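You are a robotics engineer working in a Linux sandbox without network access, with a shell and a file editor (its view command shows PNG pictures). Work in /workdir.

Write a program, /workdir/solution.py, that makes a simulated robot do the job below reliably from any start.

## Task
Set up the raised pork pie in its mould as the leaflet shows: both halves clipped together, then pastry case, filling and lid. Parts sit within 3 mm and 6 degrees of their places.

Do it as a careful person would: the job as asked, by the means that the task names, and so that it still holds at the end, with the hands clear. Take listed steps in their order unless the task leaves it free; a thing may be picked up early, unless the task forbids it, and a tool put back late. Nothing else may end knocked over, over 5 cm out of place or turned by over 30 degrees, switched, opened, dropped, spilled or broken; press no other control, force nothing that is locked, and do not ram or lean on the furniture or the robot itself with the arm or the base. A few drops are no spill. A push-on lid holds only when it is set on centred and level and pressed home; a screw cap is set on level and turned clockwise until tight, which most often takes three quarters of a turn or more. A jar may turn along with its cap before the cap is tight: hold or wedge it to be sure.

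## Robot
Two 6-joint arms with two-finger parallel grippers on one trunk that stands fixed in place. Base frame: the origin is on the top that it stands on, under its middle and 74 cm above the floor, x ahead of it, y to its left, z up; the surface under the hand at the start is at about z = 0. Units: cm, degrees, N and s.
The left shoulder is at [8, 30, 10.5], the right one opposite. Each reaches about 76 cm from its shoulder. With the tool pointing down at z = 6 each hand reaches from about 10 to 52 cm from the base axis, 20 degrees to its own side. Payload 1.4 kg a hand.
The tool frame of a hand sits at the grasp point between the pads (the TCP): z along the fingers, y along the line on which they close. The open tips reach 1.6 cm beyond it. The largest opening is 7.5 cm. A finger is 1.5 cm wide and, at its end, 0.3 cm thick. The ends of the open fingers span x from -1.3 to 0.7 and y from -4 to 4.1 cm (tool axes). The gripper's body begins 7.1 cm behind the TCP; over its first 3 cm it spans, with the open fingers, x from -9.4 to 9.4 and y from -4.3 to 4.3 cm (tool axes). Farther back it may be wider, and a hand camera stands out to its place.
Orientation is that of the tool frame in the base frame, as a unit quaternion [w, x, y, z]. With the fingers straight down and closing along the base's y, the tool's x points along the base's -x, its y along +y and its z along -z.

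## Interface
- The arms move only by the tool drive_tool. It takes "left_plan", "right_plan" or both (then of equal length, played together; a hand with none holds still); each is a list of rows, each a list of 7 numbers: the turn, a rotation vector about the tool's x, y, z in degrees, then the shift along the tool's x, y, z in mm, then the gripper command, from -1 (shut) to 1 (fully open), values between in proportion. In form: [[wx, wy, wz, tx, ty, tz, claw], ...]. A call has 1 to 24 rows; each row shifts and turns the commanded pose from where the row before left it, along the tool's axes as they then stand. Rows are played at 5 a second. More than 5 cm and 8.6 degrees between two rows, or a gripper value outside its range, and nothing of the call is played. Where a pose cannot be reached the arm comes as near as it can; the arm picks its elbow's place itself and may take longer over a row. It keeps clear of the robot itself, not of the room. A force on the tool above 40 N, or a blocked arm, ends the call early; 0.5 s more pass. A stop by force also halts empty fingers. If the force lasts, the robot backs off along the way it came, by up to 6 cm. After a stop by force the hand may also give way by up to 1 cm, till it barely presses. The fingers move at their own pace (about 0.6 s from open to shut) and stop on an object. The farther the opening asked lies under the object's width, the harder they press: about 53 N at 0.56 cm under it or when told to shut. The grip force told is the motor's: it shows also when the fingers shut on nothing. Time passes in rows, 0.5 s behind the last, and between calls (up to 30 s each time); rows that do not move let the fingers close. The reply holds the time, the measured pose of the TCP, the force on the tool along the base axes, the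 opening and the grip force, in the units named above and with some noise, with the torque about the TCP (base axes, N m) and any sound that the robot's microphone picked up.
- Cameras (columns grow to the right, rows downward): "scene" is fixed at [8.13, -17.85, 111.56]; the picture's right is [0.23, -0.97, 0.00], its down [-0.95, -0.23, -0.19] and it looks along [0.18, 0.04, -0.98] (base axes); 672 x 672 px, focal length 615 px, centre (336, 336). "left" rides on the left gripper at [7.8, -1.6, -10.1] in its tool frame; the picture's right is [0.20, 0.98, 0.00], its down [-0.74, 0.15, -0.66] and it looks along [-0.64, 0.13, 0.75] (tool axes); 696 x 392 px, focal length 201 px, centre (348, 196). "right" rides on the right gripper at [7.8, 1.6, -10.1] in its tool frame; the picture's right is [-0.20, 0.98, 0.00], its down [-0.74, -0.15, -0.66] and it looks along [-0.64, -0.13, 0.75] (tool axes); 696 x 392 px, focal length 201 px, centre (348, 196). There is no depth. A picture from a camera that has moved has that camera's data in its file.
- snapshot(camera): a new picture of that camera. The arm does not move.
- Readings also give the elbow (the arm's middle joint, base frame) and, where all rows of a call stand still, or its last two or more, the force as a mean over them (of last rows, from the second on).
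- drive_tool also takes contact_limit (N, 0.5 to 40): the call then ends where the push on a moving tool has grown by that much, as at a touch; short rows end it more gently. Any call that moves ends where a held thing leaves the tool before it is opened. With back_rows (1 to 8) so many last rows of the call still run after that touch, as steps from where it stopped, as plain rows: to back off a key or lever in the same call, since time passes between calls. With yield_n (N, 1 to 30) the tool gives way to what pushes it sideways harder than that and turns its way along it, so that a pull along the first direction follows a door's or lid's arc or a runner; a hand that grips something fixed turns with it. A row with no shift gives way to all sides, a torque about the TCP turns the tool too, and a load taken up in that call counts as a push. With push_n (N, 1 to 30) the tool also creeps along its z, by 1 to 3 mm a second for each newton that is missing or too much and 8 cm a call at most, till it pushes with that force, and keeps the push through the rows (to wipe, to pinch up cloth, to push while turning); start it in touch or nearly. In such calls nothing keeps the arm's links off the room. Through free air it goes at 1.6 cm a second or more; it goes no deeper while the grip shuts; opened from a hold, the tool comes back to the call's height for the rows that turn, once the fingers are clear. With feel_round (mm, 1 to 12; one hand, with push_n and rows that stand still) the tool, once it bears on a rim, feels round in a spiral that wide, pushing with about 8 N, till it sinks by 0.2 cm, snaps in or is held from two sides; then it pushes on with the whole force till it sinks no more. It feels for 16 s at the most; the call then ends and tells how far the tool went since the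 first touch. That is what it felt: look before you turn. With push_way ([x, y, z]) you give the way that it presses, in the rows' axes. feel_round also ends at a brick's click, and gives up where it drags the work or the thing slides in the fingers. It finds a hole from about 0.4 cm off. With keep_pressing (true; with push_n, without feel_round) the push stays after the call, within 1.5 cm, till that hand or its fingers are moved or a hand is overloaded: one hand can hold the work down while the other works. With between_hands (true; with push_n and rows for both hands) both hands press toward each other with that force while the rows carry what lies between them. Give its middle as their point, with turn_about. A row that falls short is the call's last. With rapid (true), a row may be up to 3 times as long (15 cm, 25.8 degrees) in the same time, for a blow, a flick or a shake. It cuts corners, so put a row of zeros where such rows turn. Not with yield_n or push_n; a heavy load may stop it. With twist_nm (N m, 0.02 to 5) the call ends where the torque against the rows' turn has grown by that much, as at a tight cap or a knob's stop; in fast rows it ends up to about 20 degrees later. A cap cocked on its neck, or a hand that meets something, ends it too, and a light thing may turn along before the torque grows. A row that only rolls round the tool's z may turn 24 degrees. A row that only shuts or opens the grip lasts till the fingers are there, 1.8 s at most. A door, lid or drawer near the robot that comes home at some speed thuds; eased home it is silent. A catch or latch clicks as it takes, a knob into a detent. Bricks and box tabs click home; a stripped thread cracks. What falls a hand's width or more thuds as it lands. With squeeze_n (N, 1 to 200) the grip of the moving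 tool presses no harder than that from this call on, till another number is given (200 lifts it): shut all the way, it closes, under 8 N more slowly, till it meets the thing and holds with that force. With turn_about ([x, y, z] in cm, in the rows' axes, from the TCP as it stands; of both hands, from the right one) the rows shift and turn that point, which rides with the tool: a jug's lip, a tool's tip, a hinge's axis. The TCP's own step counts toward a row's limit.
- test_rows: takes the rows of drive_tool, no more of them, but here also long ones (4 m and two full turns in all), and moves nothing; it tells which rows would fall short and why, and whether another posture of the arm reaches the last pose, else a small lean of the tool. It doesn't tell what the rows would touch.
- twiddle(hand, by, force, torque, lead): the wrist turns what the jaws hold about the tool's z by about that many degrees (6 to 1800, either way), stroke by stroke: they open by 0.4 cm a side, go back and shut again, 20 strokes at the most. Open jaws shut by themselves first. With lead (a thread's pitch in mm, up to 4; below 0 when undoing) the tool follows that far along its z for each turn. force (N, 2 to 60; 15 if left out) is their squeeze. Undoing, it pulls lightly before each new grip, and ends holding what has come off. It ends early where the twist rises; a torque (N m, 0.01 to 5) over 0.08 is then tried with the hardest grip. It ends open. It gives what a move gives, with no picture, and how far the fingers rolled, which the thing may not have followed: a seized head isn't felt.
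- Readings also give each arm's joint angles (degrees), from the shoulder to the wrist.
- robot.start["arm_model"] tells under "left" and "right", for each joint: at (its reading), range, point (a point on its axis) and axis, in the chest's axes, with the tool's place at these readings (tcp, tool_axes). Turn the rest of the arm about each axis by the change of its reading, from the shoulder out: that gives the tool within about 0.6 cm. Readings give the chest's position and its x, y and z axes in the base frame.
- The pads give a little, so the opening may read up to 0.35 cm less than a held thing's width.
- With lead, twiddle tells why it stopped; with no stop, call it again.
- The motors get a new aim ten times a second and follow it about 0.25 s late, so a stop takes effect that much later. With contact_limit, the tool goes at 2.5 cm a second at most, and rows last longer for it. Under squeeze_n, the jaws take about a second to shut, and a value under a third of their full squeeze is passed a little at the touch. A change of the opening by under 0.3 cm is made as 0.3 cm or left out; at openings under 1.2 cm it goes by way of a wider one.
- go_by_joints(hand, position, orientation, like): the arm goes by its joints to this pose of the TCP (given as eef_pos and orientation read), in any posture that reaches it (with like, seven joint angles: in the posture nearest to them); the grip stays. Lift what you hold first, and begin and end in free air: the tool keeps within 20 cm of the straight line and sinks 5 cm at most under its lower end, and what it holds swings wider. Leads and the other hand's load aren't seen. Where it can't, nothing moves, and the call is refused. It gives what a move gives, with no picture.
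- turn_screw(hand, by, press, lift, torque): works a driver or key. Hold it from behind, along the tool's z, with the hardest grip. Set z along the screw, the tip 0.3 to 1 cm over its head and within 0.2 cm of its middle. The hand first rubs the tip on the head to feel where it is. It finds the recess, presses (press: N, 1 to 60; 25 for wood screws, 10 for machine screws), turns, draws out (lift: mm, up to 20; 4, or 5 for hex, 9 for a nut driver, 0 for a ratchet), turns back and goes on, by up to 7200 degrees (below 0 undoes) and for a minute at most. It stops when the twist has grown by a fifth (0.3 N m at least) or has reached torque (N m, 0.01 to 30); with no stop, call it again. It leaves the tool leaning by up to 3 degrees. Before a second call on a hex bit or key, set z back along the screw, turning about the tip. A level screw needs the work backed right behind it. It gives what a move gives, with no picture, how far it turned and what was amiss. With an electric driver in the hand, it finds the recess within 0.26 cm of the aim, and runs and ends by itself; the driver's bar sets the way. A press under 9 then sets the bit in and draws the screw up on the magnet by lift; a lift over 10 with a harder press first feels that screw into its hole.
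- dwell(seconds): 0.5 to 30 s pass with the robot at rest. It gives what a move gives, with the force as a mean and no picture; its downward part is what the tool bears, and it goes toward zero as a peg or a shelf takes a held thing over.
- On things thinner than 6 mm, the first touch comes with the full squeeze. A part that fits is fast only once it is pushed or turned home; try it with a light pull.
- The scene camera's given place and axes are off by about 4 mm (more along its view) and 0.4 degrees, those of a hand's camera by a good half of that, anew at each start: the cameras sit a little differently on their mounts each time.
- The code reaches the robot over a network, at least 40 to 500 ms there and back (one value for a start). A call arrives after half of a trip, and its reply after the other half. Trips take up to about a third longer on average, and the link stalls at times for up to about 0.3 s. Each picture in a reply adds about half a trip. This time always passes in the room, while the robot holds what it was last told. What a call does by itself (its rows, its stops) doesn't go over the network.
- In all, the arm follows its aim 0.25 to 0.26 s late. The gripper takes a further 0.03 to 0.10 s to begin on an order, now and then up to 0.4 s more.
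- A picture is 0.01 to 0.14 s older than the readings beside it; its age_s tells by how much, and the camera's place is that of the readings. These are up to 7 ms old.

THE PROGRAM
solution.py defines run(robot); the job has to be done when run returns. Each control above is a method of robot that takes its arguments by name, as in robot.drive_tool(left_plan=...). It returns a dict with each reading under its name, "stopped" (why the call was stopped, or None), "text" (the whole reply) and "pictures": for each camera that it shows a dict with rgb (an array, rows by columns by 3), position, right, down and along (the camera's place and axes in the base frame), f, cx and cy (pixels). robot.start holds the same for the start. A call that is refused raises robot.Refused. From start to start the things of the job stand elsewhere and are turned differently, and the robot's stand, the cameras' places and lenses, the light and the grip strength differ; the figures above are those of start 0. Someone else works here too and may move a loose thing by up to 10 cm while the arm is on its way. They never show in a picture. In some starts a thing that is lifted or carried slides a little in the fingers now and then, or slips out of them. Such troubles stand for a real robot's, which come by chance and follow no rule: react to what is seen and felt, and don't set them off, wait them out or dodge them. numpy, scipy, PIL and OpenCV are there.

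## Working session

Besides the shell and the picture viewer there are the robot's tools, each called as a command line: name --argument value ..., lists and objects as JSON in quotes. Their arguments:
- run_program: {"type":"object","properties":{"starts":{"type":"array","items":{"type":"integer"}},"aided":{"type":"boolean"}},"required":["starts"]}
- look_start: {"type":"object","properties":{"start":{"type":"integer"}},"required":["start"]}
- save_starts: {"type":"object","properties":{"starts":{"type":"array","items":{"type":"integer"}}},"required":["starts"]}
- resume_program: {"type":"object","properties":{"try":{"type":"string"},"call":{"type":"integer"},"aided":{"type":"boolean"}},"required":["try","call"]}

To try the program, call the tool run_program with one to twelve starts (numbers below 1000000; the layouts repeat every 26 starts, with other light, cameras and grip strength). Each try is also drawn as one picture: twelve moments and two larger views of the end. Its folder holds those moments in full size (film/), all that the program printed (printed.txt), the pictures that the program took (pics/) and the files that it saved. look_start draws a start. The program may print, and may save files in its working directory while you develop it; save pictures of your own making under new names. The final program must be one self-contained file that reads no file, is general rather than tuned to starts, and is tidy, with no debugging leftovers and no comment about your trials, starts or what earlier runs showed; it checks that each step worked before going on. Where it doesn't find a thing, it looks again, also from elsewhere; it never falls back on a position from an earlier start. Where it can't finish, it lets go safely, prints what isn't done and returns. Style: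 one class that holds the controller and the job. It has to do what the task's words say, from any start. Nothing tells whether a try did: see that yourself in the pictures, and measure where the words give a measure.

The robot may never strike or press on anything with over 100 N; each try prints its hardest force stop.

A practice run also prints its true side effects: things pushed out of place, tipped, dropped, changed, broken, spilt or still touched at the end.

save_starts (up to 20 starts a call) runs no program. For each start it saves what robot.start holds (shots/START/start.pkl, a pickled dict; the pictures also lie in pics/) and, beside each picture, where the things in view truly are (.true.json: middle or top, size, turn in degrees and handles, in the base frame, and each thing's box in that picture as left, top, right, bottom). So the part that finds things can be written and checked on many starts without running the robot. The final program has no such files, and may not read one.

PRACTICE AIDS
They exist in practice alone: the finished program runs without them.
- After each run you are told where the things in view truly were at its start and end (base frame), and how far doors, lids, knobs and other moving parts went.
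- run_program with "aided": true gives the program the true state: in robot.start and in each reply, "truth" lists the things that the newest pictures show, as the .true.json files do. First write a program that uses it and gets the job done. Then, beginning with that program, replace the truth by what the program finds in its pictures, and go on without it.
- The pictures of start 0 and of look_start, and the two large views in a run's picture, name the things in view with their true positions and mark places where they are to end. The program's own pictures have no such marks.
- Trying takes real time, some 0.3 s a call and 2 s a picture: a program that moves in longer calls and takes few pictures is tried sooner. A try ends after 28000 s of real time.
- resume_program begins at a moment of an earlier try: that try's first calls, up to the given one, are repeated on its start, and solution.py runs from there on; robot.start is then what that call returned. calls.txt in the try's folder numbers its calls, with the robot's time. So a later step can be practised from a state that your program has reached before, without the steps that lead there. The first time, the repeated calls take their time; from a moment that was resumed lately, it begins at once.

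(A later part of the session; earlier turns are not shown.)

```bash
cd /workdir; cat src/a_geometry.py src/b_shapes.py
```

```text
"""Sets up a raised pork pie: two mould halves, two clips, pastry case, filling and lid.

Things are found by laying the outlines of their shapes on the edges in the pictures. Each
picture from a hand also locates that hand over the red board, which corrects the arm's
readings. Lengths are in cm, angles in degrees, and a pose is a 4 x 4 matrix.
"""
import itertools
import math
from types import SimpleNamespace as Record

import cv2
import numpy as np
from scipy.spatial import ConvexHull
from scipy.spatial.transform import Rotation


# ---------------------------------------------------------------- poses

UP = np.array([0, 0, 1.0])


def rot(vector):
    return cv2.Rodrigues(np.radians(np.asarray(vector, float)))[0]


def rotvec(pose):
    return np.degrees(Rotation.from_matrix(pose[:3, :3]).as_rotvec())


def frame(position=(0, 0, 0), turn=None):
    pose = np.eye(4)
    pose[:3, 3] = position
    if turn is not None:
        pose[:3, :3] = rot(turn)
    return pose


def spin(x=0, y=0, z=0):
    return frame(turn=(x, y, z))


def shift(x=0, y=0, z=0):
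    return frame((x, y, z))


def inv(pose):
    inverse = np.eye(4)
    inverse[:3, :3] = pose[:3, :3].T
    inverse[:3, 3] = -pose[:3, :3].T @ pose[:3, 3]
    return inverse


def apply(pose, points):
    return np.asarray(points) @ pose[:3, :3].T + pose[:3, 3]


def norm(vectors):
    return np.linalg.norm(vectors, axis=-1)


def unit(vectors):
    return vectors / (norm(vectors)[..., None] + 1e-12)


def turned_about(pose, point, turn):
    """The pose turned by a rotation vector of the room about a point of the room."""
    return frame(point, turn) @ frame(-np.asarray(point)) @ pose


def swung(pose, point, start, end):
    """The pose turned about a point, so that one direction of the room goes over into another."""
    axis = np.cross(start, end)
    return turned_about(pose, point, unit(axis) * math.degrees(math.atan2(norm(axis), start @ end)))


def apart(first, second):
    """Distance and angle between two poses."""
    step = inv(first) @ second
    return norm(step[:3, 3]), norm(rotvec(step))


def heading(pose):
    return math.degrees(math.atan2(pose[1, 0], pose[0, 0]))


def tilt(pose):
    return math.degrees(math.acos(np.clip(pose[2, 2], -1, 1)))


def levelled(pose, height):
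    return frame((*pose[:2, 3], height), (0, 0, heading(pose)))


def laid_flat(pose, point):
    """The pose turned about a point till the steepest of its axes is vertical."""
    axis = np.abs(pose[2, :3]).argmax()
    return swung(pose, point, pose[:3, axis] * np.sign(pose[2, axis]), UP)


def is_flat(pose):
    return np.abs(pose[2, :3]).max() > math.cos(math.radians(1.5))


def ramp(value, low, high):
    return np.clip((value - low) / (high - low), 0, 1)


def eased(length, pace, braking):
    """Shares of a way, in steps up to `pace` long that grow from a creep and shrink to one."""
    for count in itertools.count(2):
        steps = np.minimum(pace, 0.25 * np.minimum(1.7 ** np.arange(count),
                                                   braking ** np.arange(count)[::-1]))
        if steps.sum() >= length:
            return np.cumsum(steps) / steps.sum()


# ---------------------------------------------------------------- arms

# Joints: turret, shoulder, elbow, wrist pitch, wrist side, wrist roll.
JOINT_LOW = np.array([-140, -80, 28, -88, -88, -118.0])
JOINT_HIGH = np.array([140, 110, 170, 88, 88, 118.0])
FRICTION = np.array([0.27, 0.5, 0.55, 0.35, 0.3, 0.4])  # how far a joint trails its aim
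RUN_UP = 0.6  # a joint that sticks makes no turn shorter than this
SHOULDER, WRIST = [1], [3, 4, 5]
POINTING_DOWN = np.diag([-1.0, 1, -1, 1])


def arm_geometry(start, side):
    model = start['arm_model'][side]
    points = np.array(model['point']) + start['chest position']
    tool = frame(np.array(model['tcp']) + start['chest position'])
    tool[:3, :3] = np.array(model['tool_axes']).T
    roll_axis = np.array(model['axis'][6])
    wrist = points[6] + roll_axis * ((points[5] - points[6]) @ roll_axis)
    upper, fore = points[3] - points[1], points[4] - points[3]
    return Record(foot=np.r_[points[0, :2], points[1, 2]], out=norm((points[1] - points[0])[:2]),
                  upper=norm(upper), fore=norm(fore), link=norm(wrist - points[4]),
                  bend=math.degrees(math.acos(unit(upper) @ unit(fore))) - model['at'][3],
                  wrist=apply(inv(tool), wrist))


def joints_for(arm, pose):
    """Joint angles for a pose of the tool; out of reach, the elbow comes out past its limit."""
    x, y, z = (pose[:3, :3] @ arm.wrist + pose[:3, 3] - arm.foot).tolist()
    turret = math.atan2(y, x)
    c, s = math.cos(turret), math.sin(turret)
    radial, sideways, up = (np.array([[c, s, 0], [-s, c, 0], [0, 0, 1]]) @ pose[:3, :3]).tolist()
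    pitch = (math.atan2(radial[2], up[2]) + 0.5) % math.tau - 0.5
    c, s = math.cos(pitch), math.sin(pitch)
    side = -math.asin(max(-1, min(1, sideways[2])))
    roll = math.atan2(s * up[1] - c * radial[1], c * radial[0] - s * up[0])
    reach, rise = math.hypot(x, y) - arm.out - arm.link * s, z - arm.link * c
    fold = (reach ** 2 + rise ** 2 - arm.upper ** 2 - arm.fore ** 2) / (2 * arm.upper * arm.fore)
    fold = math.acos(max(-1, min(1, fold)))
    shoulder = math.atan2(reach, rise) - math.atan2(
        arm.fore * math.sin(fold), arm.upper + arm.fore * math.cos(fold))
    elbow = fold - math.radians(arm.bend)
    return np.degrees([turret, shoulder, elbow, pitch - shoulder - elbow, side, roll])


def links_at(arm, joints):
    """Frames of the upper arm, forearm, wrist link and tool."""
    upper = frame(arm.foot, (0, 0, joints[0])) @ frame((arm.out, 0, 0), (0, joints[1], 0))
    fore = upper @ frame((0, 0, arm.upper), (0, joints[2] + arm.bend, 0))
    link = fore @ frame((0, 0, arm.fore), (0, joints[3] - arm.bend, 0))
    wrist = link @ frame((0, 0, arm.link), (joints[4], 0, 0)) @ spin(z=joints[5])
    return upper, fore, link, wrist @ frame(-arm.wrist)


def tool_at(arm, joints):
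    return links_at(arm, joints)[-1]


def slack(arm, pose):
    """How far the joint nearest to a limit is from it at this pose."""
    joints = joints_for(arm, pose)
    return min((joints - JOINT_LOW).min(), (JOINT_HIGH - joints).min())


def within_reach(arm, pose, margin=3):
    """The pose, leaning away from the arm's foot as far as it takes to reach it."""
    away = unit((pose[:3, 3] - arm.foot)[:2])
    for lean in range(0, 46, 3):
        leaning = turned_about(pose, pose[:3, 3], (lean * away[1], -lean * away[0], 0))
        if slack(arm, leaning) >= margin:
            return leaning
    return pose


def poses_between(arm, start, end, shares):
    """Poses on the way: the tool swings round the arm's foot and turns as the joints do."""
    ends = []
    for pose in (start, end):
        x, y, z = pose[:3, 3] - arm.foot
        ends.append(np.r_[math.atan2(y, x), math.hypot(x, y), z, joints_for(arm, pose)])
    poses = []
    for share in shares:
        bearing, radius, height, *joints = ends[0] + share * (ends[1] - ends[0])
        pose = tool_at(arm, joints)
        pose[:3, 3] = arm.foot + (radius * math.cos(bearing), radius * math.sin(bearing), height)
        poses.append(within_reach(arm, pose, margin=0))
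    return poses


# ---------------------------------------------------------------- shapes

def oval(a, b, z, corners=32):
    angles = np.arange(corners) * math.tau / corners
    return np.c_[a * np.cos(angles), b * np.sin(angles), np.full(corners, z)]


def ovals(*sizes):
    return [oval(*size) for size in sizes]


def rounded(a, b, z, radius):
    angles = np.radians(np.concatenate([90 * k + np.linspace(0, 90, 5) for k in range(4)]))
    signs = np.repeat([(1, 1), (-1, 1), (-1, -1), (1, -1)], 5, axis=0)
    points = signs * (a - radius, b - radius) + radius * np.c_[np.cos(angles), np.sin(angles)]
    return np.c_[points, np.full(20, z)]


def oblong(x0, x1, y0, y1, z):
    return np.array([(x0, y0, z), (x1, y0, z), (x1, y1, z), (x0, y1, z)], float)


def block(x0, x1, y0, y1, z0, z1):
    return [oblong(x0, x1, y0, y1, z0), oblong(x0, x1, y0, y1, z1)]


def solid(*lofts, crease=35, cue=None, rim_only=False):
    """A mesh of closed pieces, each skinned over a list of rings.

    The cue rates the colours on both sides of an edge in a picture as this thing's border.
    """
    corners, faces = np.zeros((0, 3)), np.zeros((0, 3), int)
    for rings in lofts:
        n, points = len(rings[0]), np.vstack(rings)
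        last = len(points) - n
        skin = [(0, i + 1, i) for i in range(1, n - 1)]
        skin += [(last, last + i, last + i + 1) for i in range(1, n - 1)]
        for a in range(last):
            b = a - a % n + (a + 1) % n
            skin += [(a, b, b + n), (a, b + n, a + n)]
        skin = np.array(skin)
        if np.linalg.det(points[skin]).sum() < 0:
            skin = skin[:, ::-1]
        corners, faces = np.vstack([corners, points]), np.vstack([faces, skin + len(corners)])
    a, b, c = corners[faces].transpose(1, 0, 2)
    normals = unit(np.cross(b - a, c - a))
    neighbours = {}
    for index, face in enumerate(faces.tolist()):
        for i in range(3):
            neighbours.setdefault(tuple(sorted((face[i], face[i - 1]))), []).append(index)
    edges, sides = np.array(list(neighbours)), np.array(list(neighbours.values()))
    flatness = (normals[sides[:, 0]] * normals[sides[:, 1]]).sum(1)
    bent = flatness < 0.99999
    middle = (corners.min(0) + corners.max(0)) / 2
    return Record(corners=corners, faces=faces, normals=normals, levels=(normals * a).sum(1),
                  edges=edges[bent], sides=sides[bent], cue=cue, rim_only=rim_only,
                  sharp=flatness[bent] < math.cos(math.radians(crease)),
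                  middle=middle, size=np.ptp(corners, axis=0), radius=norm(corners - middle).max())


def squashed(mesh, axis, ratio):
    stretch = np.eye(3) + (ratio - 1) * np.outer(axis, axis)
    corners = mesh.middle + (mesh.corners - mesh.middle) @ stretch
    normals = unit(mesh.normals @ np.linalg.inv(stretch))
    levels = (normals * corners[mesh.faces[:, 0]]).sum(1)
    return Record(**{**vars(mesh), 'corners': corners, 'normals': normals, 'levels': levels})


def surface_points(mesh, spacing=0.4):
    points = []
    for a, b, c in mesh.corners[mesh.faces]:
        steps = np.linspace(0, 1, int(max(norm(b - a), norm(c - a)) / spacing * 1.5) + 2)
        u, v = (grid.ravel()[:, None] for grid in np.meshgrid(steps, steps))
        points.append(a + u * (b - a) + u * v * (c - b))
    points = np.vstack(points)
    return points[np.unique(np.round(points / spacing), axis=0, return_index=True)[1]]


def redness(colour):
    return (colour[..., 0] - np.maximum(colour[..., 1], colour[..., 2])) / (colour[..., 0] + 12)


def yellowness(colour):
    return (np.minimum(colour[..., 0], colour[..., 1]) - colour[..., 2]) / (colour[..., 0] + 12)


def is_red(colour):
    return ramp(redness(colour), 0.24, 0.36)


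def is_pastry(colour):
    return ramp(yellowness(colour), 0.07, 0.12) * ramp(redness(colour), 0.28, 0.18)


def is_meat(colour):
    red = redness(colour)
    return ramp(red, 0.08, 0.14) * ramp(red, 0.41, 0.33) * ramp(yellowness(colour), 0.12, 0.07)


def is_brass(colour):
    return ramp(yellowness(colour), 0.1, 0.2)


def is_steel(colour):
    return 1 - is_pastry(colour)


def board_border(inside, outside):
    darker = ramp(outside[..., 0] / (inside[..., 0] + 1), 0.85, 0.72)
    return is_red(inside) * np.maximum(1 - is_red(outside), darker)


def plate_border(inside, outside):
    return (1 - is_red(inside)) * (0.3 + 0.7 * is_red(outside))


def meat_border(inside, outside):
    return is_meat(inside) * (1 - 0.7 * is_meat(outside))


def finger_border(inside, outside):
    return ramp(inside.max(-1), 110, 80) * ramp(outside.max(-1) - inside.max(-1), 10, 30)


def half_mesh():
    angles = np.linspace(0, math.pi, 21)[1:-1]
    inner = [(6.6, 0), (4.5, 0), *zip(4.5 * np.cos(angles), 3.1 * np.sin(angles))]
    outer = [(6.6, 0.2), (4.7, 0.2), *zip(4.7 * np.cos(angles), 3.3 * np.sin(angles))]
    inner += [(-4.5, 0), (-6.6, 0)]
    outer += [(-4.7, 0.2), (-6.6, 0.2)]
    return solid([np.array([(*i, 0), (*o, 0), (*o, 5.2), (*i, 5.2)]) for i, o in zip(inner, outer)])


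def clip_mesh():
    """A capped channel, open toward -x, whose jaws taper at the foot."""
    outer = [(-0.8, 0.6), (0.8, 0.6), (0.8, -0.6), (-0.8, -0.6)]
    inner = [(-0.8, 0.3, 0.5), (0.5, 0.3, 0.2), (0.5, -0.3, 0.2), (-0.8, -0.3, 0.5)]
    return solid([np.array([i, (*o, 0), (*o, 5.3), (*i[:2], 5.3)]) for i, o in zip(inner, outer)],
                 block(-0.8, 0.8, -0.6, 0.6, 5.3, 5.6))


def lid_mesh():
    """A plug under a fluted disc with a six-sided chimney."""
    def flutes(z):
        return np.where(np.arange(48)[:, None] % 2, oval(4.32, 2.92, z, 48), oval(4.59, 3.19, z, 48))

    return solid([oval(3.8, 2.4, 0, 48), oval(3.8, 2.4, 0.7, 48), flutes(0.7), flutes(1.3),
                  oval(0.5, 0.5, 1.3, 48)],
                 [oval(r, r, z, 6) for r, z in [(0.97, 1.3), (0.97, 2.8), (0.64, 2.8), (0.64, 1.31)]],
                 crease=80)


def finger_mesh(side, margin=0.0):
    sections = [(1.59 + margin, -0.48, 0.33, 0.31), (1.44, -0.77, 0.57, 0.24),
                (-0.4, -2.24, 0.55, 0.57), (-2, -3.27, 0.67, 0.91), (-4, -4.73, 0.64, 1.82)]
    if margin:
        sections.append((-7, -9, 1.1, 2))
    return solid([oblong(back - margin, front + margin, 0, side * (thick + margin), z)
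                  for z, back, front, thick in sections], cue=finger_border, rim_only=True)


def hand_boxes(opening):
    """Low and high corners of boxes that enclose the fingers, body, camera and wrist."""
    boxes = [(-9.9, 1.4, -5.5, 5.5, -12, -5.5), (1.4, 10.2, -4, 4, -13, -7),
             (-9, 0, -4.5, 4.5, -22, -12)]
    for back, thick, z0, z1 in [(-1.1, 0.33, 1, 1.6), (-1.7, 0.45, 0.3, 1), (-2.2, 0.6, -0.4, 0.3),
                                (-3.3, 0.9, -2, -0.4), (-4.8, 1.8, -4, -2), (-9.6, 2, -5.8, -4)]:
        near, far = opening / 2, opening / 2 + thick
        boxes += [(back, 0.65, near, far, z0, z1), (back, 0.65, -far, -near, z0, z1)]
    boxes = np.array(boxes)
    return boxes[:, 0::2], boxes[:, 1::2]


def box_gap(low, high, points):
    """Distance from the nearest point to the nearest box, counted up to 3 cm."""
    points = points[((points > low.min(0) - 3) & (points < high.max(0) + 3)).all(1)][:, None]
    return norm(np.maximum(0, np.maximum(low - points, points - high))).min(initial=3)


def meets_itself(arm, tool):
    """Whether the gripper's body or its camera comes too near the arm's foot or upper arm."""
    upper = links_at(arm, joints_for(arm, tool))[0]
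    low, high = hand_boxes(0)
    for link, length, margins in ((upper, 21, (4.9, 2.2)), (frame(arm.foot), -10.5, (7.9, 3.5))):
        axis = apply(inv(tool) @ link, np.linspace((0, 0, 0), length * UP, 12))
        gaps = norm(np.maximum(0, np.maximum(low[:2] - axis[:, None], axis[:, None] - high[:2])))
        if (gaps < margins).any():
            return True
    return False


def pinches(point, across, depth, opening, cost=0, leans=(-10, 0, -20, 10, -30, -45)):
    """Ways to close the fingers along the heading `across`, `depth` deep below a top point."""
    side_view = np.array([(back + share * (0.57 - back), 0, z) for share in (0, 1)
                          for z in np.arange(1.5, -2, -0.05) for back in [0.8 * z - 1.92]])
    grips = []
    for lean, turn in itertools.product(leans, (-90, 90)):
        tool = POINTING_DOWN @ spin(y=lean)
        x, _, z = apply(tool, side_view).T
        touching = x[z < z.min() + depth]
        tool[:3, 3] = -(touching.min() + touching.max()) / 2, 0, -z.min() - depth
        grips.append(Record(pose=frame(point, (0, 0, across + turn)) @ tool, opening=opening,
                            cost=cost + ((lean + 8) / 15) ** 2))
    return grips


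def laid_over(grips, turn):
    return [Record(pose=turn @ grip.pose, opening=grip.opening, cost=grip.cost) for grip in grips]


def half_grips():
    grips = []
    for angle, cost in [(90, 0), (70, 2), (110, 2), (50, 6), (130, 6)]:
        c, s = math.cos(math.radians(angle)), math.sin(math.radians(angle))
        across = math.degrees(math.atan2(s / 3.2, c / 4.6))
        grips += pinches((4.6 * c, 3.2 * s, 5.2), across, 2.2, 2.6, cost)
    return grips


def kind(name, mesh, tint, **traits):
    """What all things of one sort share.

    twins: turns that leave it the same; rests: its turns when it stands or has fallen over;
    grips, lying_grips: poses of the tool on it; squeeze: N; width: between the shut fingers.
    """
    defaults = dict(twins=[np.eye(4), spin(z=180)], tinted=0.8, rests=[np.eye(4)], grips=[],
                    lying_grips=[])
    points = surface_points(mesh)
    return Record(name=name, mesh=mesh, tint=tint, points=points, centre=points.mean(0),
                  **{**defaults, **traits})


BOARD_TOP = 1.5
BOARD = solid(block(-27.88, 27.88, -13.88, 13.88, 1.49, BOARD_TOP), cue=board_border, rim_only=True)
BOARD_ROUGH = solid(block(-28, 28, -14, 14, 0, BOARD_TOP), rim_only=True,
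                    cue=lambda inside, outside: is_red(inside) * (1 - is_red(outside)))
FINGERS = {side: finger_mesh(side) for side in (1, -1)}
FINGER_COVERS = {side: finger_mesh(side, margin=0.15) for side in (1, -1)}
HAND_COVER = solid(block(-9.6, 1.2, -5.6, 5.6, -21, -5.6))
LINK_COVER = solid(block(-5.5, 5.5, -5.5, 5.5, -5, 30))
FOOT_COVER = solid(block(-5, 5, -5.5, 5.5, -10.5, 0), block(-5, 5, -11, 11, -10.5, -10))
POLE = solid([oval(5.5, 5.5, 0, 12), oval(5.5, 5.5, 6, 12)], [oval(3, 3, 6, 8), oval(3, 3, 70, 8)])
ON_ITS_SIDE = spin(x=90)

BASE = kind('mould base', solid([rounded(8, 4.5, 0.29, 2), rounded(8, 4.5, 0.3, 2)],
                                cue=plate_border, rim_only=True), lambda colour: 1 - is_red(colour))
HALF = kind('mould half', half_mesh(), is_steel, twins=[np.eye(4)], rests=[np.eye(4), ON_ITS_SIDE, spin(x=-90)],
            grips=half_grips(), squeeze=200, width=0.2, mouth=0.5, drop=0.1, topple=18,
            lying_grips=laid_over(pinches((0, -2.6, 3.3), 90, 1.2, 7.0), inv(ON_ITS_SIDE)))
CLIP = kind('mould clip', clip_mesh(), is_brass, twins=[np.eye(4)], tinted=0.3,
            rests=[np.eye(4), spin(y=90)], grips=pinches((0, 0, 5.6), 90, 1.8, 3.0), squeeze=200, width=1.2,
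            mouth=5.2, drop=0.05, leeway=0.14)
CASE = kind('pastry case', solid(ovals((4.18, 2.78, 0), (4.38, 2.98, 0.2), (4.38, 2.98, 5.6),
                                       (4, 2.6, 5.6), (4, 2.6, 0.5)), crease=50),
            is_pastry, rests=[np.eye(4), ON_ITS_SIDE],
            grips=pinches((0, 0, 5.6), 90, 1.4, 7.5), squeeze=5, width=6.0, mouth=4.9, drop=0.9, leeway=0.1, topple=25,
            lying_grips=laid_over(pinches((0, -2.8, 3), 90, 2.6, 7.4), inv(ON_ITS_SIDE)))
FILLING = kind('pork filling', solid(ovals((3.09, 1.72, 0), (3.64, 2.27, 0.5), (3.64, 2.27, 3.55),
                                           (3.14, 1.77, 4.1)), cue=meat_border, rim_only=True),
               is_meat, rests=[np.eye(4), ON_ITS_SIDE], grips=pinches((0, 0, 4.1), 90, 1.5, 6.6), squeeze=5,
               width=4.54, mouth=5.1, drop=2.7, leeway=0.15, topple=25,
               lying_grips=laid_over(pinches((0, -2.05, 2.27), 90, 2.2, 6.2), inv(ON_ITS_SIDE)))
LID = kind('pastry lid', lid_mesh(), is_pastry,
           grips=[grip for across in (90, 30, 150) for grip in pinches((0, 0, 2.8), across, 1.2, 4)],
           squeeze=5, width=1.9, mouth=0.7, drop=0.05, leeway=0.1)
```

```bash
cd /workdir; cat src/c_vision.py
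```

```text
# ---------------------------------------------------------------- pictures

def white_balance(rgb):
    """Gains that make the light, nearly colourless parts of a picture grey."""
    pixels = rgb[::4, ::4].reshape(-1, 3).astype(np.float32)
    bright = pixels.max(1)
    pale = pixels[(bright > 70) & (bright < 245) & (pixels.min(1) > 0.65 * bright)]
    gains = np.median(pale.mean(1, keepdims=True) / pale, axis=0) if len(pale) > 50 else np.ones(3)
    return gains.astype(np.float32)


def view_of(picture, gains):
    """A picture with its camera. `riders` (camera's frame) and `blockers` hide what is behind."""
    pose = frame(picture['position'])
    u, _, w = np.linalg.svd(np.array([picture['right'], picture['down'], picture['along']]).T)
    pose[:3, :3] = u @ w
    image = cv2.GaussianBlur(picture['rgb'].astype(np.float32) * gains, (0, 0), 0.6)
    return Record(pose=pose, focal=picture['f'], image=image, riders=[], blockers=[],
                  centre=np.array([picture['cx'], picture['cy']]) - 0.5)


def pixels_of(view, points):
    """Where points of the camera's frame lie in the picture."""
    return points[..., :2] / np.maximum(points[..., 2:], 0.5) * view.focal + view.centre


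def sample(image, pixels):
    pixels = pixels.astype(np.float32)
    return cv2.remap(image, pixels[..., 0], pixels[..., 1], cv2.INTER_LINEAR,
                     borderMode=cv2.BORDER_REPLICATE)


def hidden_by(mesh, pose, points):
    """Which points lie behind the mesh; both are given in the camera's frame."""
    hidden = np.zeros(len(points), bool)
    near = norm(np.cross(unit(points), apply(pose, mesh.middle))) < mesh.radius
    if near.any():
        facing = mesh.normals @ inv(pose)[:3, 3] - mesh.levels > 1e-3
        triangles = apply(pose, mesh.corners)[mesh.faces[facing]]
        shares = np.linalg.inv(triangles.transpose(0, 2, 1)).reshape(-1, 3) @ points[near].T
        shares = shares.reshape(len(triangles), 3, near.sum())
        behind = shares.sum(1) > 1 + 0.12 / norm(points[near])
        hidden[near] = ((shares.min(1) > 0) & behind).any(0)
    return hidden


def in_sight(view, points, blockers):
    """Which points of the room show in the picture."""
    to_camera = inv(view.pose)
    points = apply(to_camera, points)
    pixels = pixels_of(view, points)
    limits = np.array(view.image.shape[1::-1]) - 4
    shown = (points[:, 2] > 2) & (pixels > 3).all(1) & (pixels < limits).all(1)
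    for mesh, pose in view.riders + [(mesh, to_camera @ pose) for mesh, pose in blockers]:
        shown[shown] = ~hidden_by(mesh, pose, points[shown])
    return shown


def outline(view, mesh, pose, step=3.0):
    """Points, `step` pixels apart, and directions along the edges that face the camera."""
    eye = apply(inv(pose), view.pose[:3, 3])
    facing = (mesh.normals @ eye > mesh.levels)[mesh.sides]
    drawn = facing[:, 0] != facing[:, 1]
    if not mesh.rim_only:
        drawn |= mesh.sharp & facing.any(1)
    starts, ends = mesh.corners[mesh.edges[drawn]].transpose(1, 0, 2)
    lengths = norm(ends - starts) * view.focal / np.maximum(norm((starts + ends) / 2 - eye), 8)
    along = np.r_[0, np.cumsum(lengths)]
    marks = np.arange(step / 2, along[-1], step)
    edge = np.searchsorted(along, marks) - 1
    points = starts[edge] + ((marks - along[edge]) / lengths[edge])[:, None] * (ends - starts)[edge]
    directions = unit(ends - starts)[edge]
    outward = mesh.normals[mesh.sides[drawn]].sum(1)[edge]
    directions[(np.cross(points - eye, directions) * outward).sum(1) < 0] *= -1
    unhidden = ~hidden_by(mesh, inv(view.pose) @ pose, apply(inv(view.pose) @ pose, points))
    return points[unhidden], directions[unhidden]


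def edge_normals(view, pose, points, directions):
    """The outline's points in the camera's frame, and its outward normals in the picture."""
    pose = inv(view.pose) @ pose
    points = apply(pose, points)
    return points, unit(np.cross(points, directions @ pose[:3, :3].T)[:, :2])


def nearest_edges(view, pixels, normals, reach, cue):
    """How far along each normal the best edge lies, and how clear it is (0 to 1)."""
    steps = np.arange(-2 * reach - 3, 2 * reach + 3.01, 0.5)
    line = pixels[:, None] + steps[:, None] * normals[:, None]
    aside = normals[:, None, ::-1] * (1, -1)
    colours = sum(sample(view.image, line + side * aside) for side in (-1, 0, 1)) / 3
    slope = norm(colours[:, 2:] - colours[:, :-2])
    before, here, after = slope[:, 2:-4], slope[:, 3:-3], slope[:, 4:-2]
    clarity = here / (here + 8) * ((here >= before) & (here > after) & (here > 2.5))
    if cue:
        clarity = clarity * cue(colours[:, :-8], colours[:, 8:])
    steps = steps[4:-4]
    best = np.arange(len(pixels)), (clarity * np.exp(-0.5 * (steps / reach) ** 2)).argmax(1)
    curve = np.minimum(before[best] - 2 * here[best] + after[best], -1e-3)
    between = np.clip(0.25 * (before[best] - after[best]) / curve, -0.25, 0.25)
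    return steps[best[1]] + between, clarity[best]


def body(mesh, pose, doubt, pivot=None, start=None):
    """An unknown pose: `doubt` is its spread along and about the axes of the pivot frame."""
    if pivot is None:
        pivot = frame(apply(pose, mesh.middle))
    return Record(mesh=mesh, guess=pose, pose=pose if start is None else start, pivot=pivot,
                  weight=1 / np.square(doubt), support=0.0, shown=0.0, agreement=np.zeros(0),
                  rates=np.zeros((0, 6)))


def pixel_rates(view, mover, points, normals):
    """How far the points move along the normals for each cm and degree of the mover."""
    to_pivot = inv(mover.pivot) @ view.pose
    rates = np.c_[normals, -(normals * points[:, :2]).sum(1) / points[:, 2]]
    rates = rates * (view.focal / points[:, 2:]) @ to_pivot[:3, :3].T
    return np.c_[rates, np.radians(np.cross(apply(to_pivot, points), rates))]


def fit(view, bodies, reaches, camera=None):
    """Moves the bodies, and the camera if it is given as one, till outlines and edges agree.

    Each body is left with its `support` by edges and the share of its outline that is `shown`.
    """
    movers = bodies + ([camera] if camera else [])
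    weights = np.concatenate([mover.weight for mover in movers])
    for turn, reach in enumerate(reaches):
        if turn % 3 == 0:
            for one in bodies:
                points, directions = outline(view, one.mesh, one.pose)
                others = [(other.mesh, other.pose) for other in bodies if other is not one]
                shown = in_sight(view, apply(one.pose, points), view.blockers + others)
                one.outline = points[shown], directions[shown]
                one.shown, one.support = shown.sum() / max(len(shown), 1), 0.0
        seen, rates, offsets, clarities = [], [], [], []
        for index, one in enumerate(bodies):
            if len(one.outline[0]) < 4:
                continue
            points, normals = edge_normals(view, one.pose, *one.outline)
            offset, clarity = nearest_edges(view, pixels_of(view, points), normals, reach,
                                            one.mesh.cue)
            rate = np.zeros((len(points), len(weights)))
            rate[:, 6 * index:6 * index + 6] = pixel_rates(view, one, points, normals)
            if camera:
                rate[:, -6:] = -pixel_rates(view, camera, points, normals)
            seen.append(one)
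            rates.append(rate)
            offsets.append(offset)
            clarities.append(clarity)
        if not seen:
            return
        rate, offset, clarity = (np.concatenate(rows) for rows in (rates, offsets, clarities))
        strays = [inv(mover.pivot) @ mover.pose @ inv(mover.guess) @ mover.pivot for mover in movers]
        stray = np.concatenate([np.r_[pose[:3, 3], rotvec(pose)] for pose in strays])
        step = np.zeros(len(weights))
        for scale in (1, 0.6, 0.4):
            trust = clarity / (reach * (1 + ((offset - rate @ step) / (scale * reach)) ** 2)) ** 2
            step = np.linalg.solve((rate.T * trust) @ rate + np.diag(weights),
                                   (rate.T * trust) @ offset - weights * stray)
        for mover, move in zip(movers, step.reshape(-1, 6)):
            mover.pose = mover.pivot @ frame(move[:3], move[3:]) @ inv(mover.pivot) @ mover.pose
        if camera:
            view.pose = camera.pose
        for one, rate, offset, clarity in zip(seen, rates, offsets, clarities):
            one.agreement = clarity * np.exp(-0.5 * ((offset - rate @ step) / 0.7) ** 2)
            one.support, one.rates = one.agreement.mean(), rate


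def tint_share(view, kind, pose):
    """How much of what shows of a thing at this pose has its colour."""
    points = apply(pose, kind.mesh.middle + 0.92 * (kind.points[::7] - kind.mesh.middle))
    points = points[in_sight(view, points, view.blockers)]
    if not len(points):
        return 0.0
    pixels = pixels_of(view, apply(inv(view.pose), points))
    return float(kind.tint(sample(view.image, pixels[None])).mean())


def unexplained(view, known, board):
    """A mask of the picture without the known things and the board's border."""
    mask = np.ones(view.image.shape[:2], np.float32)
    to_camera = inv(view.pose)
    for mesh, pose in view.riders + [(mesh, to_camera @ pose) for mesh, pose in known]:
        corners = apply(pose, mesh.corners)
        if corners[:, 2].min() > 1:
            hull = cv2.convexHull(pixels_of(view, corners).round().astype(np.int32))
            cv2.fillConvexPoly(mask, hull, 0)
    border = apply(to_camera @ board, outline(view, BOARD_ROUGH, board, step=1.5)[0])
    for pixel in pixels_of(view, border[border[:, 2] > 1]).round().astype(int).tolist():
        cv2.circle(mask, pixel, 1, 0, -1)
    return cv2.erode(mask, np.ones((3, 3)))


def edge_maps(view, mask, blur):
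    """How clear the edges are in each of eight directions."""
    dx, dy = (cv2.Sobel(view.image, cv2.CV_32F, *order) / 8 for order in ((1, 0), (0, 1)))
    slopes = np.array([norm(dx * math.cos(angle) + dy * math.sin(angle))
                       for angle in np.arange(8) * math.pi / 8])
    strongest = slopes.max(0) + 1e-6
    clarity = ramp(slopes / strongest, 0.75, 0.97) * ramp(strongest, 2, 16) ** 0.7 * mask
    return np.array([cv2.GaussianBlur(layer, (0, 0), blur) for layer in clarity.astype(np.float32)])


def likely_poses(view, kind, spots, mask, at_rest, count):
    """The poses near the spots, standing or lying, that best explain edges and colours."""
    to_camera = inv(view.pose)
    scale = view.focal / norm(np.mean(spots, axis=0) - view.pose[:3, 3])
    edges = edge_maps(view, mask, blur=max(1.0, 0.22 * scale))
    tint = kind.tint(view.image) * mask
    limits = np.array(tint.shape[::-1]) - 1

    def lookup(points, offsets):
        pixels = pixels_of(view, points + (offsets @ to_camera[:3, :3].T)[:, None])
        return tuple(np.clip(pixels.round().astype(int), 0, limits).transpose(2, 0, 1)[::-1])

    promise = (cv2.GaussianBlur(edges.sum(0), (0, 0), 2 * scale)
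               * cv2.GaussianBlur(tint, (0, 0), 2 * scale))
    promise = promise[lookup(apply(to_camera, [(0, 0, 3)]), spots)][:, 0]
    edges -= 0.7 * edges.mean(0)
    grid = np.array([(x, y, 0) for x in np.arange(-1.8, 2, 0.4) for y in np.arange(-1.8, 2, 0.4)])
    inner = kind.points[::len(kind.points) // 25]
    found = []
    for spot, rest in itertools.product(spots[np.argsort(-promise)[:4 * count]], kind.rests):
        for yaw in range(0, 360 // len(kind.twins) if rest[2, 2] > 0.5 else 180, 10):
            pose = at_rest(kind, frame(spot, (0, 0, yaw)) @ rest @ frame(-kind.centre))
            points, normals = edge_normals(view, pose, *outline(view, kind.mesh, pose, 0.6 * scale))
            layers = np.round(np.arctan2(*normals.T[::-1]) * 8 / math.pi).astype(int) % 8
            scores = edges[(layers, *lookup(points, grid))].sum(1) / max(len(points), 1)
            scores *= 0.1 + tint[lookup(apply(to_camera @ pose, inner), grid)].mean(1)
            found.append((scores.max(), frame(grid[scores.argmax()]) @ pose))
    best = []
    for _, pose in sorted(found, key=lambda entry: -entry[0]):
        if all(gap > 1.5 or angle > 25 for gap, angle in (apart(pose, other) for other in best)):
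            best.append(pose)
            if len(best) == count:
                break
    return best


def rated_fit(view, kind, guess, doubt, reach):
    """A guess refined by edges up to `reach` cm off, with a `rating` between 0 and 1."""
    scale = view.focal / norm(guess[:3, 3] - view.pose[:3, 3])
    found = body(kind.mesh, guess, doubt)
    fit(view, [found], np.maximum(1, reach * scale * np.array([1, 0.7, 0.5, 0.3, 0.15, 0])))
    found.rating = (found.support * min(1, found.shown / 0.6)
                    * min(1, tint_share(view, kind, found.pose) / kind.tinted))
    return found
```

```bash
cd /workdir; cat src/d_see.py
```

```text
# ---------------------------------------------------------------- the job

PEGS = [shift(-13, -9.5, BOARD_TOP), shift(13, -9.5, BOARD_TOP)]  # on the board, as the clips stand
PLATE, BOSS, REST = 0.3, 0.4, 0.8  # heights of the base's plate, the boss on it and the lid's rest
LID_REST = shift(20, -0.5, BOARD_TOP + REST)
BOARD_POINTS = np.vstack([surface_points(solid(*pieces), spacing) for spacing, pieces in [
    (0.5, [block(x - 0.4, x + 0.4, -9.8, -9.2, 1.5, 3.5) for x in (-13, 13)]),
    (0.8, [[oval(3.6, 2.2, z, 12) + (20, -0.5, 0) for z in (1.5, 2.3)]]),
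    (0.8, [block(-28, 28, y, y + 0.01, 1.49, 1.5) for y in (-14, 14)]),
    (0.8, [block(x, x + 0.01, -14, 14, 1.49, 1.5) for x in (-28, 28)])]])
POLE_POINTS, FOOT_POINTS, LINK_POINTS = (surface_points(cover, 2.0)
                                         for cover in (POLE, FOOT_COVER, LINK_COVER))
PLACES = {HALF.name: shift(z=PLATE), CLIP.name: shift(x=6.15, z=PLATE),  # on the base, or opposite
          CASE.name: shift(z=PLATE + BOSS), FILLING.name: shift(z=PLATE + BOSS + 0.5),
          LID.name: shift(z=PLATE + BOSS + 5.6 - LID.mouth)}
RESTING = (0.6, 0.6, 0.03, 0.4, 0.4, 8)  # spreads of a pose: cm along and degrees about x, y, z
CLOSE = (0.3, 0.3, 0.04, 1, 1, 4)
LOOSE = (0.3, 0.3, 0.3, 4, 4, 4)
FLAT = (0.3, 0.3, 0.01, 0.05, 0.05, 3)
WIDE = (0.6, 0.6, 0.01, 0.05, 0.05, 5)
SNUG = (0.04, 0.04, 0.01, 0.05, 0.05, 0.5)
HELD = (0.012, 0.03, 0.06, 0.7, 0.2, 0.7)
FIXED = np.full(6, 1e-3)
SURE = 0.3  # the rating from which a thing counts as seen


class Setback(Exception):
    """A step did not work; the job looks again and goes on from what it finds."""


class PieMaker:
    """Drives the two arms and does the job."""

    def __init__(self, robot):
        self.robot = robot
        self.gains = {camera: white_balance(picture['rgb'])
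                      for camera, picture in robot.start['pictures'].items()}
        self.hands = [self.new_hand(side) for side in ('right', 'left')]
        self.board = None
        self.tried_grips = []  # on the part that is next
        self.mirages = []  # (kind, place) of what a closer look did not bear out
        self.base = Record(kind=BASE, pose=None, placed=False)
        self.parts = [Record(kind=sort, pose=None, placed=False, tries=0)
                      for sort in (HALF, HALF, CLIP, CLIP, CASE, FILLING, LID)]

    def new_hand(self, side):
        """An arm's state. True joints = read + offset; read joints settle at aim + sag."""
        start = self.robot.start
        hand = Record(side=side, arm=arm_geometry(start, side), offset=np.zeros(6), sag=np.zeros(6),
                      usual_sag=np.zeros(6), opening=7.5, part=None, sunk=False, bumped=False, mounts=[],
                      last_look=np.full(6, np.inf))
        self.take_readings(hand, start)
        hand.aim = hand.read.copy()
        camera = view_of(start['pictures'][side], self.gains[side])
        hand.mount = hand.given_mount = inv(hand.pose) @ camera.pose
        return hand

    def take_readings(self, hand, reply):
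        pose = frame(reply[hand.side + '_eef_pos'])
        pose[:3, :3] = Rotation.from_quat(np.roll(reply[hand.side + '_orientation'], -1)).as_matrix()
        hand.read = joints_for(hand.arm, pose)
        hand.pose = tool_at(hand.arm, hand.read + hand.offset)
        hand.width = reply[hand.side + '_gripper_width']
        hand.force = np.array(reply[hand.side + '_force'])

    # ------------------------------------------------------------ seeing

    def snapshot(self, camera):
        return view_of(self.robot.snapshot(camera=camera)['pictures'][camera], self.gains[camera])

    def ground(self, points):
        """Height of the table, the board, the lid's rest or the base under each point."""
        heights = BOARD_TOP * (np.abs(apply(inv(self.board), points)[..., :2]) < (28, 14)).all(-1)
        heights += REST * (norm(apply(inv(self.board @ LID_REST), points)[..., :2] / (3.6, 2.2)) < 1)
        if self.base.pose is not None:
            on_base = apply(inv(self.base.pose), points)[..., :2]
            heights += PLATE * (np.abs(on_base) < (8, 4.5)).all(-1)
            heights += BOSS * (norm(on_base / (4.3, 2.9)) < 1)
        return heights

    def standing(self, leave_out=()):
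        """The parts that are known and not in a hand."""
        return [part for part in [self.base] + self.parts if part.pose is not None
                and not any(part is other for other in [*leave_out, *(h.part for h in self.hands)])]

    def robot_covers(self, looking=None):
        """Rough shapes of the arms and the camera's pole, for what they hide."""
        covers = [(POLE, np.eye(4))]
        for hand in self.hands:
            upper, fore, _, tool = links_at(hand.arm, hand.read + hand.offset)
            covers += [(FOOT_COVER, frame(hand.arm.foot)), (LINK_COVER, upper)]
            if hand is not looking:
                covers += [(LINK_COVER, fore)] + [(m, tool @ at) for m, at in self.hand_covers(hand)]
        return covers

    @staticmethod
    def hand_covers(hand):
        return [(HAND_COVER, np.eye(4))] + [(cover, shift(y=side * (hand.width / 2 - 0.05)))
                                            for side, cover in FINGER_COVERS.items()]

    def focus(self, view, parts):
        """Lets all but these parts count as hiding what is behind them."""
        view.blockers = view.covers + [(part.kind.mesh, part.pose) for part in self.standing(parts)]

    def find_board(self, view):
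        """The red board's pose from a picture, or None."""
        red = cv2.morphologyEx((is_red(view.image) > 0.9).astype(np.uint8), cv2.MORPH_OPEN,
                               np.ones((7, 7)))
        count, labels, stats, _ = cv2.connectedComponentsWithStats(red)
        if count < 2:
            return None
        areas = stats[1:, cv2.CC_STAT_AREA]
        rows, columns = np.nonzero(np.isin(labels, 1 + np.flatnonzero(areas > 0.06 * areas.max())))
        rays = np.c_[(np.c_[columns, rows] - view.centre) / view.focal, np.ones(len(rows))]
        rays = rays @ view.pose[:3, :3].T
        points = view.pose[:3, 3] + rays * (BOARD_TOP - view.pose[2, 3]) / rays[:, 2:]
        centre, size, angle = cv2.minAreaRect(points[:, :2].astype(np.float32))
        angle = (angle + 90 * (size[0] < size[1])) % 180 - 180
        guesses = [frame((*centre, 0), (0, 0, angle + turn)) @ shift(x=x, y=y) for turn in (0, -4, 4)
                   for x in (0, max(size) / 2 - 28, 28 - max(size) / 2)
                   for y in (0, min(size) / 2 - 14, 14 - min(size) / 2)]
        bodies = [body(BOARD_ROUGH, guess, (3, 3, 1, 0.3, 0.3, 5)) for guess in guesses]
        for one in bodies:
            fit(view, [one], (8, 6, 4, 3, 2, 1.5))
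        best = max(bodies, key=lambda one: one.support)
        return levelled(best.pose, 0) if best.support > 0.25 else None

    def register(self, view, camera, unsure):
        """Corrects the camera's pose by the board; gives the board's fit."""
        self.focus(view, [self.base] if self.base.pose is not None else [])
        reaches = np.maximum(2.5, unsure * np.array([16, 12, 9, 6, 4, 3]))
        fit(view, [body(BOARD_ROUGH, self.board, FIXED)], reaches, camera)
        board = body(BOARD, self.board, FIXED)
        fit(view, [board], (2, 1.5, 1), camera)
        return board

    def follow(self, view, camera, parts, doubt, reaches=(3, 2, 1.5, 1, 1, 1)):
        """Fits parts along with the board and the camera. What is in place goes with the base."""
        self.focus(view, parts)
        bodies = [body(part.kind.mesh, part.pose, doubt) for part in parts]
        fit(view, [body(BOARD, self.board, FIXED)] + bodies, reaches, camera)
        for part, found in zip(parts, bodies):
            part.support, part.shown = found.support, found.shown
            if found.support > 0.25 and found.shown > 0.12:
                if parts == [self.base]:
                    self.move_base(found.pose)
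                part.pose = found.pose

    def move_base(self, pose):
        for part in self.parts:
            if part.placed:
                part.pose = pose @ inv(self.base.pose) @ part.pose
        self.base.pose = pose

    def scene_view(self):
        view = self.snapshot('scene')
        view.blockers = view.covers = self.robot_covers()
        if self.board is None:
            self.board = self.find_board(view)
        if self.board is None:
            raise Setback('the board is not in sight')
        self.register(view, body(BOARD, view.pose, (0.7, 0.7, 0.7, 0.5, 0.5, 0.5), view.pose), 0.4)
        return view

    def at_rest(self, sort, pose):
        """Where a thing that is let down at this pose comes to rest."""
        if sort is BASE:
            return levelled(pose, BOARD_TOP)
        for turn in range(5):
            if is_flat(pose):
                pose = laid_flat(pose, apply(pose, sort.centre))
            points = apply(pose, sort.points)
            ground = self.ground(points)
            lifts = ground - points[:, 2]
            pose = shift(z=lifts.max()) @ pose
            if turn == 4 or (is_flat(pose) and np.ptp(ground) == 0):
                break
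            centre = apply(pose, sort.centre)
            planes = ConvexHull(np.c_[points[:, :2] - centre[:2], lifts][lifts > lifts.max() - 2],
                                qhull_options='QJ').equations
            planes = planes[planes[:, 2] > 0.8]
            normal = planes[np.argmin(-planes[:, 3] / planes[:, 2]), :3] if len(planes) else UP
            if normal[2] > 0.9999:
                break
            pose = swung(pose, centre, UP, normal)
        return pose

    def resting_fit(self, view, sort, guesses):
        """The best fit of a resting thing near one of the guesses, also tipped over the edge."""
        poses = []
        for guess in guesses:
            centre = apply(guess, sort.centre)
            flat = laid_flat(guess, centre)
            place = apply(inv(self.board), centre)[:2]
            outward = self.board[:3, :2] @ (np.sign(place) * (np.abs(place) > (26.5, 12.5)))
            for start in (flat, guess, frame(outward) @ flat, frame(-outward) @ flat):
                pose = self.at_rest(sort, start)
                if all(np.dot(apart(pose, other), (2, 0.25)) > 1 for other in poses):
                    poses.append(pose)
        fits = sorted((rated_fit(view, sort, pose, RESTING, 0.7) for pose in poses),
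                      key=lambda found: -found.rating)
        poses = [self.at_rest(sort, found.pose) for found in fits[:3]]
        return max((rated_fit(view, sort, pose, FLAT if is_flat(pose) else CLOSE, 0.35)
                    for pose in poses), key=lambda found: found.rating)

    def search(self, view, part, centre, radius):
        """Looks for a part all round a point; gives its best fit, or None."""
        spots = apply(self.board, [(3.625 * x, 3.75 * y, 0) for x in range(-14, 15)
                                   for y in range(-8, 5)])
        spots = spots[(spots[:, 0] > 8) & (np.abs(spots - centre)[:, :2] < radius + 2).all(1)]
        spots[:, 2] = self.ground(spots)
        self.focus(view, [part])
        spots = spots[in_sight(view, spots + (0, 0, 3), view.covers)]
        if not len(spots):
            return None
        mask = unexplained(view, view.blockers, self.board)
        guesses = likely_poses(view, part.kind, spots, mask, self.at_rest, 8 if radius > 8 else 4)
        guesses = [pose for pose in guesses if not any(
            sort is part.kind and norm(apply(pose, sort.centre) - place) < 2.5
            for sort, place in self.mirages)]
        return self.resting_fit(view, part.kind, guesses) if guesses else None

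    def first_guess(self, part):
        """Where the board has a place for a part, else None."""
        if part.kind is CLIP:
            return self.board @ PEGS[part is self.parts[3]]
        if part.kind is LID:
            return self.board @ LID_REST
        return self.board @ shift(z=BOARD_TOP) if part.kind is BASE else None

    def take_stock(self, view):
        """Checks every loose part in a picture, and searches for those that are missing."""
        loose = [part for part in [self.base] + self.parts[::-1] if not part.placed]
        for part in loose:
            guess = part.pose if part.pose is not None else self.first_guess(part)
            if guess is None:
                continue
            self.focus(view, [part])
            found = rated_fit(view, part.kind, guess, RESTING, 0.4)
            if found.rating >= SURE:
                if part.pose is None or apart(part.pose, found.pose)[0] > 0.8:
                    part.pose = found.pose
            elif found.shown > 0.7:
                part.pose = None
        for part in loose:
            if part.pose is None:
                found = self.search(view, part, self.board[:3, 3], 44)
                if found and found.rating >= SURE:
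                    part.pose = found.pose

    def look(self, hand, *stages):
        """Takes a picture from a hand, and updates the hand and what it holds.

        Each stage, given as (parts, doubt), then updates the poses of those parts.
        """
        view = self.snapshot(hand.side)
        view.pose = hand.pose @ hand.mount
        view.covers = self.robot_covers(looking=hand)
        if hand.part is None and hand.width > 5 and len(hand.mounts) < 5:
            self.calibrate_mount(hand, view)
        view.riders = [(mesh, inv(hand.mount) @ at) for mesh, at in self.hand_covers(hand)]
        if hand.part:
            self.check_hold(hand, view)
            view.riders.append((hand.mesh, inv(hand.mount) @ hand.hold))
        unsure = 0.25 + 0.75 * ramp(np.abs(hand.read - hand.last_look).max(), 3, 40)
        camera = body(BOARD, view.pose, unsure * np.array([1, 1, 1, 3.5, 3.5, 3.5]),
                      hand.pose @ shift(z=-13))
        if self.register(view, camera, unsure).support > SURE:
            hand.last_look = hand.read
        for parts, doubt in stages:
            if parts:
                self.follow(view, camera, parts, doubt, (6, 4, 3, 2, 1.5, 1) if doubt is WIDE else
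                            (1.5, 1, 1) if doubt is SNUG else (3, 2, 1.5, 1, 1, 1))
        hand.pose = view.pose @ inv(hand.mount)
        hand.offset = joints_for(hand.arm, hand.pose) - hand.read
        return view

    def watch_mould(self, hand, doubt=FLAT):
        """Looks from a hand at the base, and at the halves and the case if they are on it."""
        self.look(hand, ([self.base], doubt), (self.placed(HALF) + self.placed(CASE), SNUG))

    def calibrate_mount(self, hand, view):
        """Finds where the camera sits on the hand from the outlines of the open fingers."""
        view.pose = hand.given_mount
        fingers = [body(FINGERS[side], shift(y=side * hand.width / 2), FIXED)
                   for side in (1, -1)]
        view.blockers = [(HAND_COVER, shift(z=1.9))]
        fit(view, fingers, (4, 3, 2, 1.5, 1, 1),
            body(BOARD, view.pose, (0.15, 0.1, 0.3, 0.1, 0.1, 0.1), view.pose))
        if min(finger.support for finger in fingers) > 0.4:
            hand.mounts.append(view.pose[:3, 3])
            hand.mount = hand.given_mount.copy()
            hand.mount[:3, 3] = np.median(hand.mounts, axis=0)
        view.pose = hand.pose @ hand.mount

    def check_hold(self, hand, view):
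        """Measures how the part sits in the fingers, where it may have twisted or slid down."""
        pads = hand.pose @ shift(x=-0.5, z=0.8)
        view.blockers = [(part.kind.mesh, part.pose) for part in self.standing()]

        def attempt(drop=0, turn=(0, 0, 0)):
            slide = shift(z=-drop) @ pads @ spin(y=turn[1]) @ inv(pads)
            twist = pads @ spin(turn[0], 0, turn[2]) @ inv(pads)
            held = body(hand.mesh, slide @ hand.pose @ hand.grasp, HELD, pads,
                        start=twist @ slide @ hand.pose @ hand.hold)
            fit(view, [held], (2.5, 1.5, 1, 1))
            held.slid = bool(drop or turn[1])
            telling = 0.15 + ramp(np.abs(held.rates[:, 2]), 1, 6)
            held.merit = (telling @ (held.agreement - 0.2) * (1 - 0.05 * any(turn) - 0.07 * held.slid)
                          - 0.8 * abs(drop))
            return held

        tries = [attempt()]
        if not hand.sunk:
            tries += [attempt(drop) for drop in (-0.6, -0.3, 0.25, 0.5, 0.75, 1, 1.25, 1.5, 1.8)]
            tries += [attempt(0, sign * axis) for axis in np.diag((2.5, 0, 2.5))[::2] for sign in (1, -1)]
        if hand.part.kind in (CASE, LID) and hand.bumped:
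            tries += [attempt(drop, (0, swing, 0)) for drop in (-0.3, 0)
                      for swing in (-12, -8, -4, 4, 8, 12)]
        held = max(tries, key=lambda held: held.merit)
        if held.support > 0.2:
            hand.hold, hand.support = inv(hand.pose) @ held.pose, held.support
            if held.slid:
                hand.grasp = hand.hold
        elif not hand.sunk and hand.part.kind is HALF:
            hand.part.pose, hand.part = None, None
            raise Setback('the mould half is not in the fingers')

    def inspect(self, hand, part):
        """Finds a part in a close picture, also if it has been moved."""
        view = self.look(hand)
        self.focus(view, [part])
        found = self.resting_fit(view, part.kind, [part.pose])
        for radius, enough in ((0, 0.6), (3, 0.5), (12, 0.4)):
            if found.rating < enough:
                other = (self.search(view, part, part.pose[:3, 3], radius) if radius else
                         rated_fit(view, part.kind, part.pose, LOOSE, 0.6))
                if other and other.rating > 1.15 * found.rating:
                    found = other
        if found.rating < SURE:
            self.mirages.append((part.kind, apply(part.pose, part.kind.centre)))
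            part.pose = None
            raise Setback(f'the {part.kind.name} is not where it was')
        part.pose = found.pose
        return found
```

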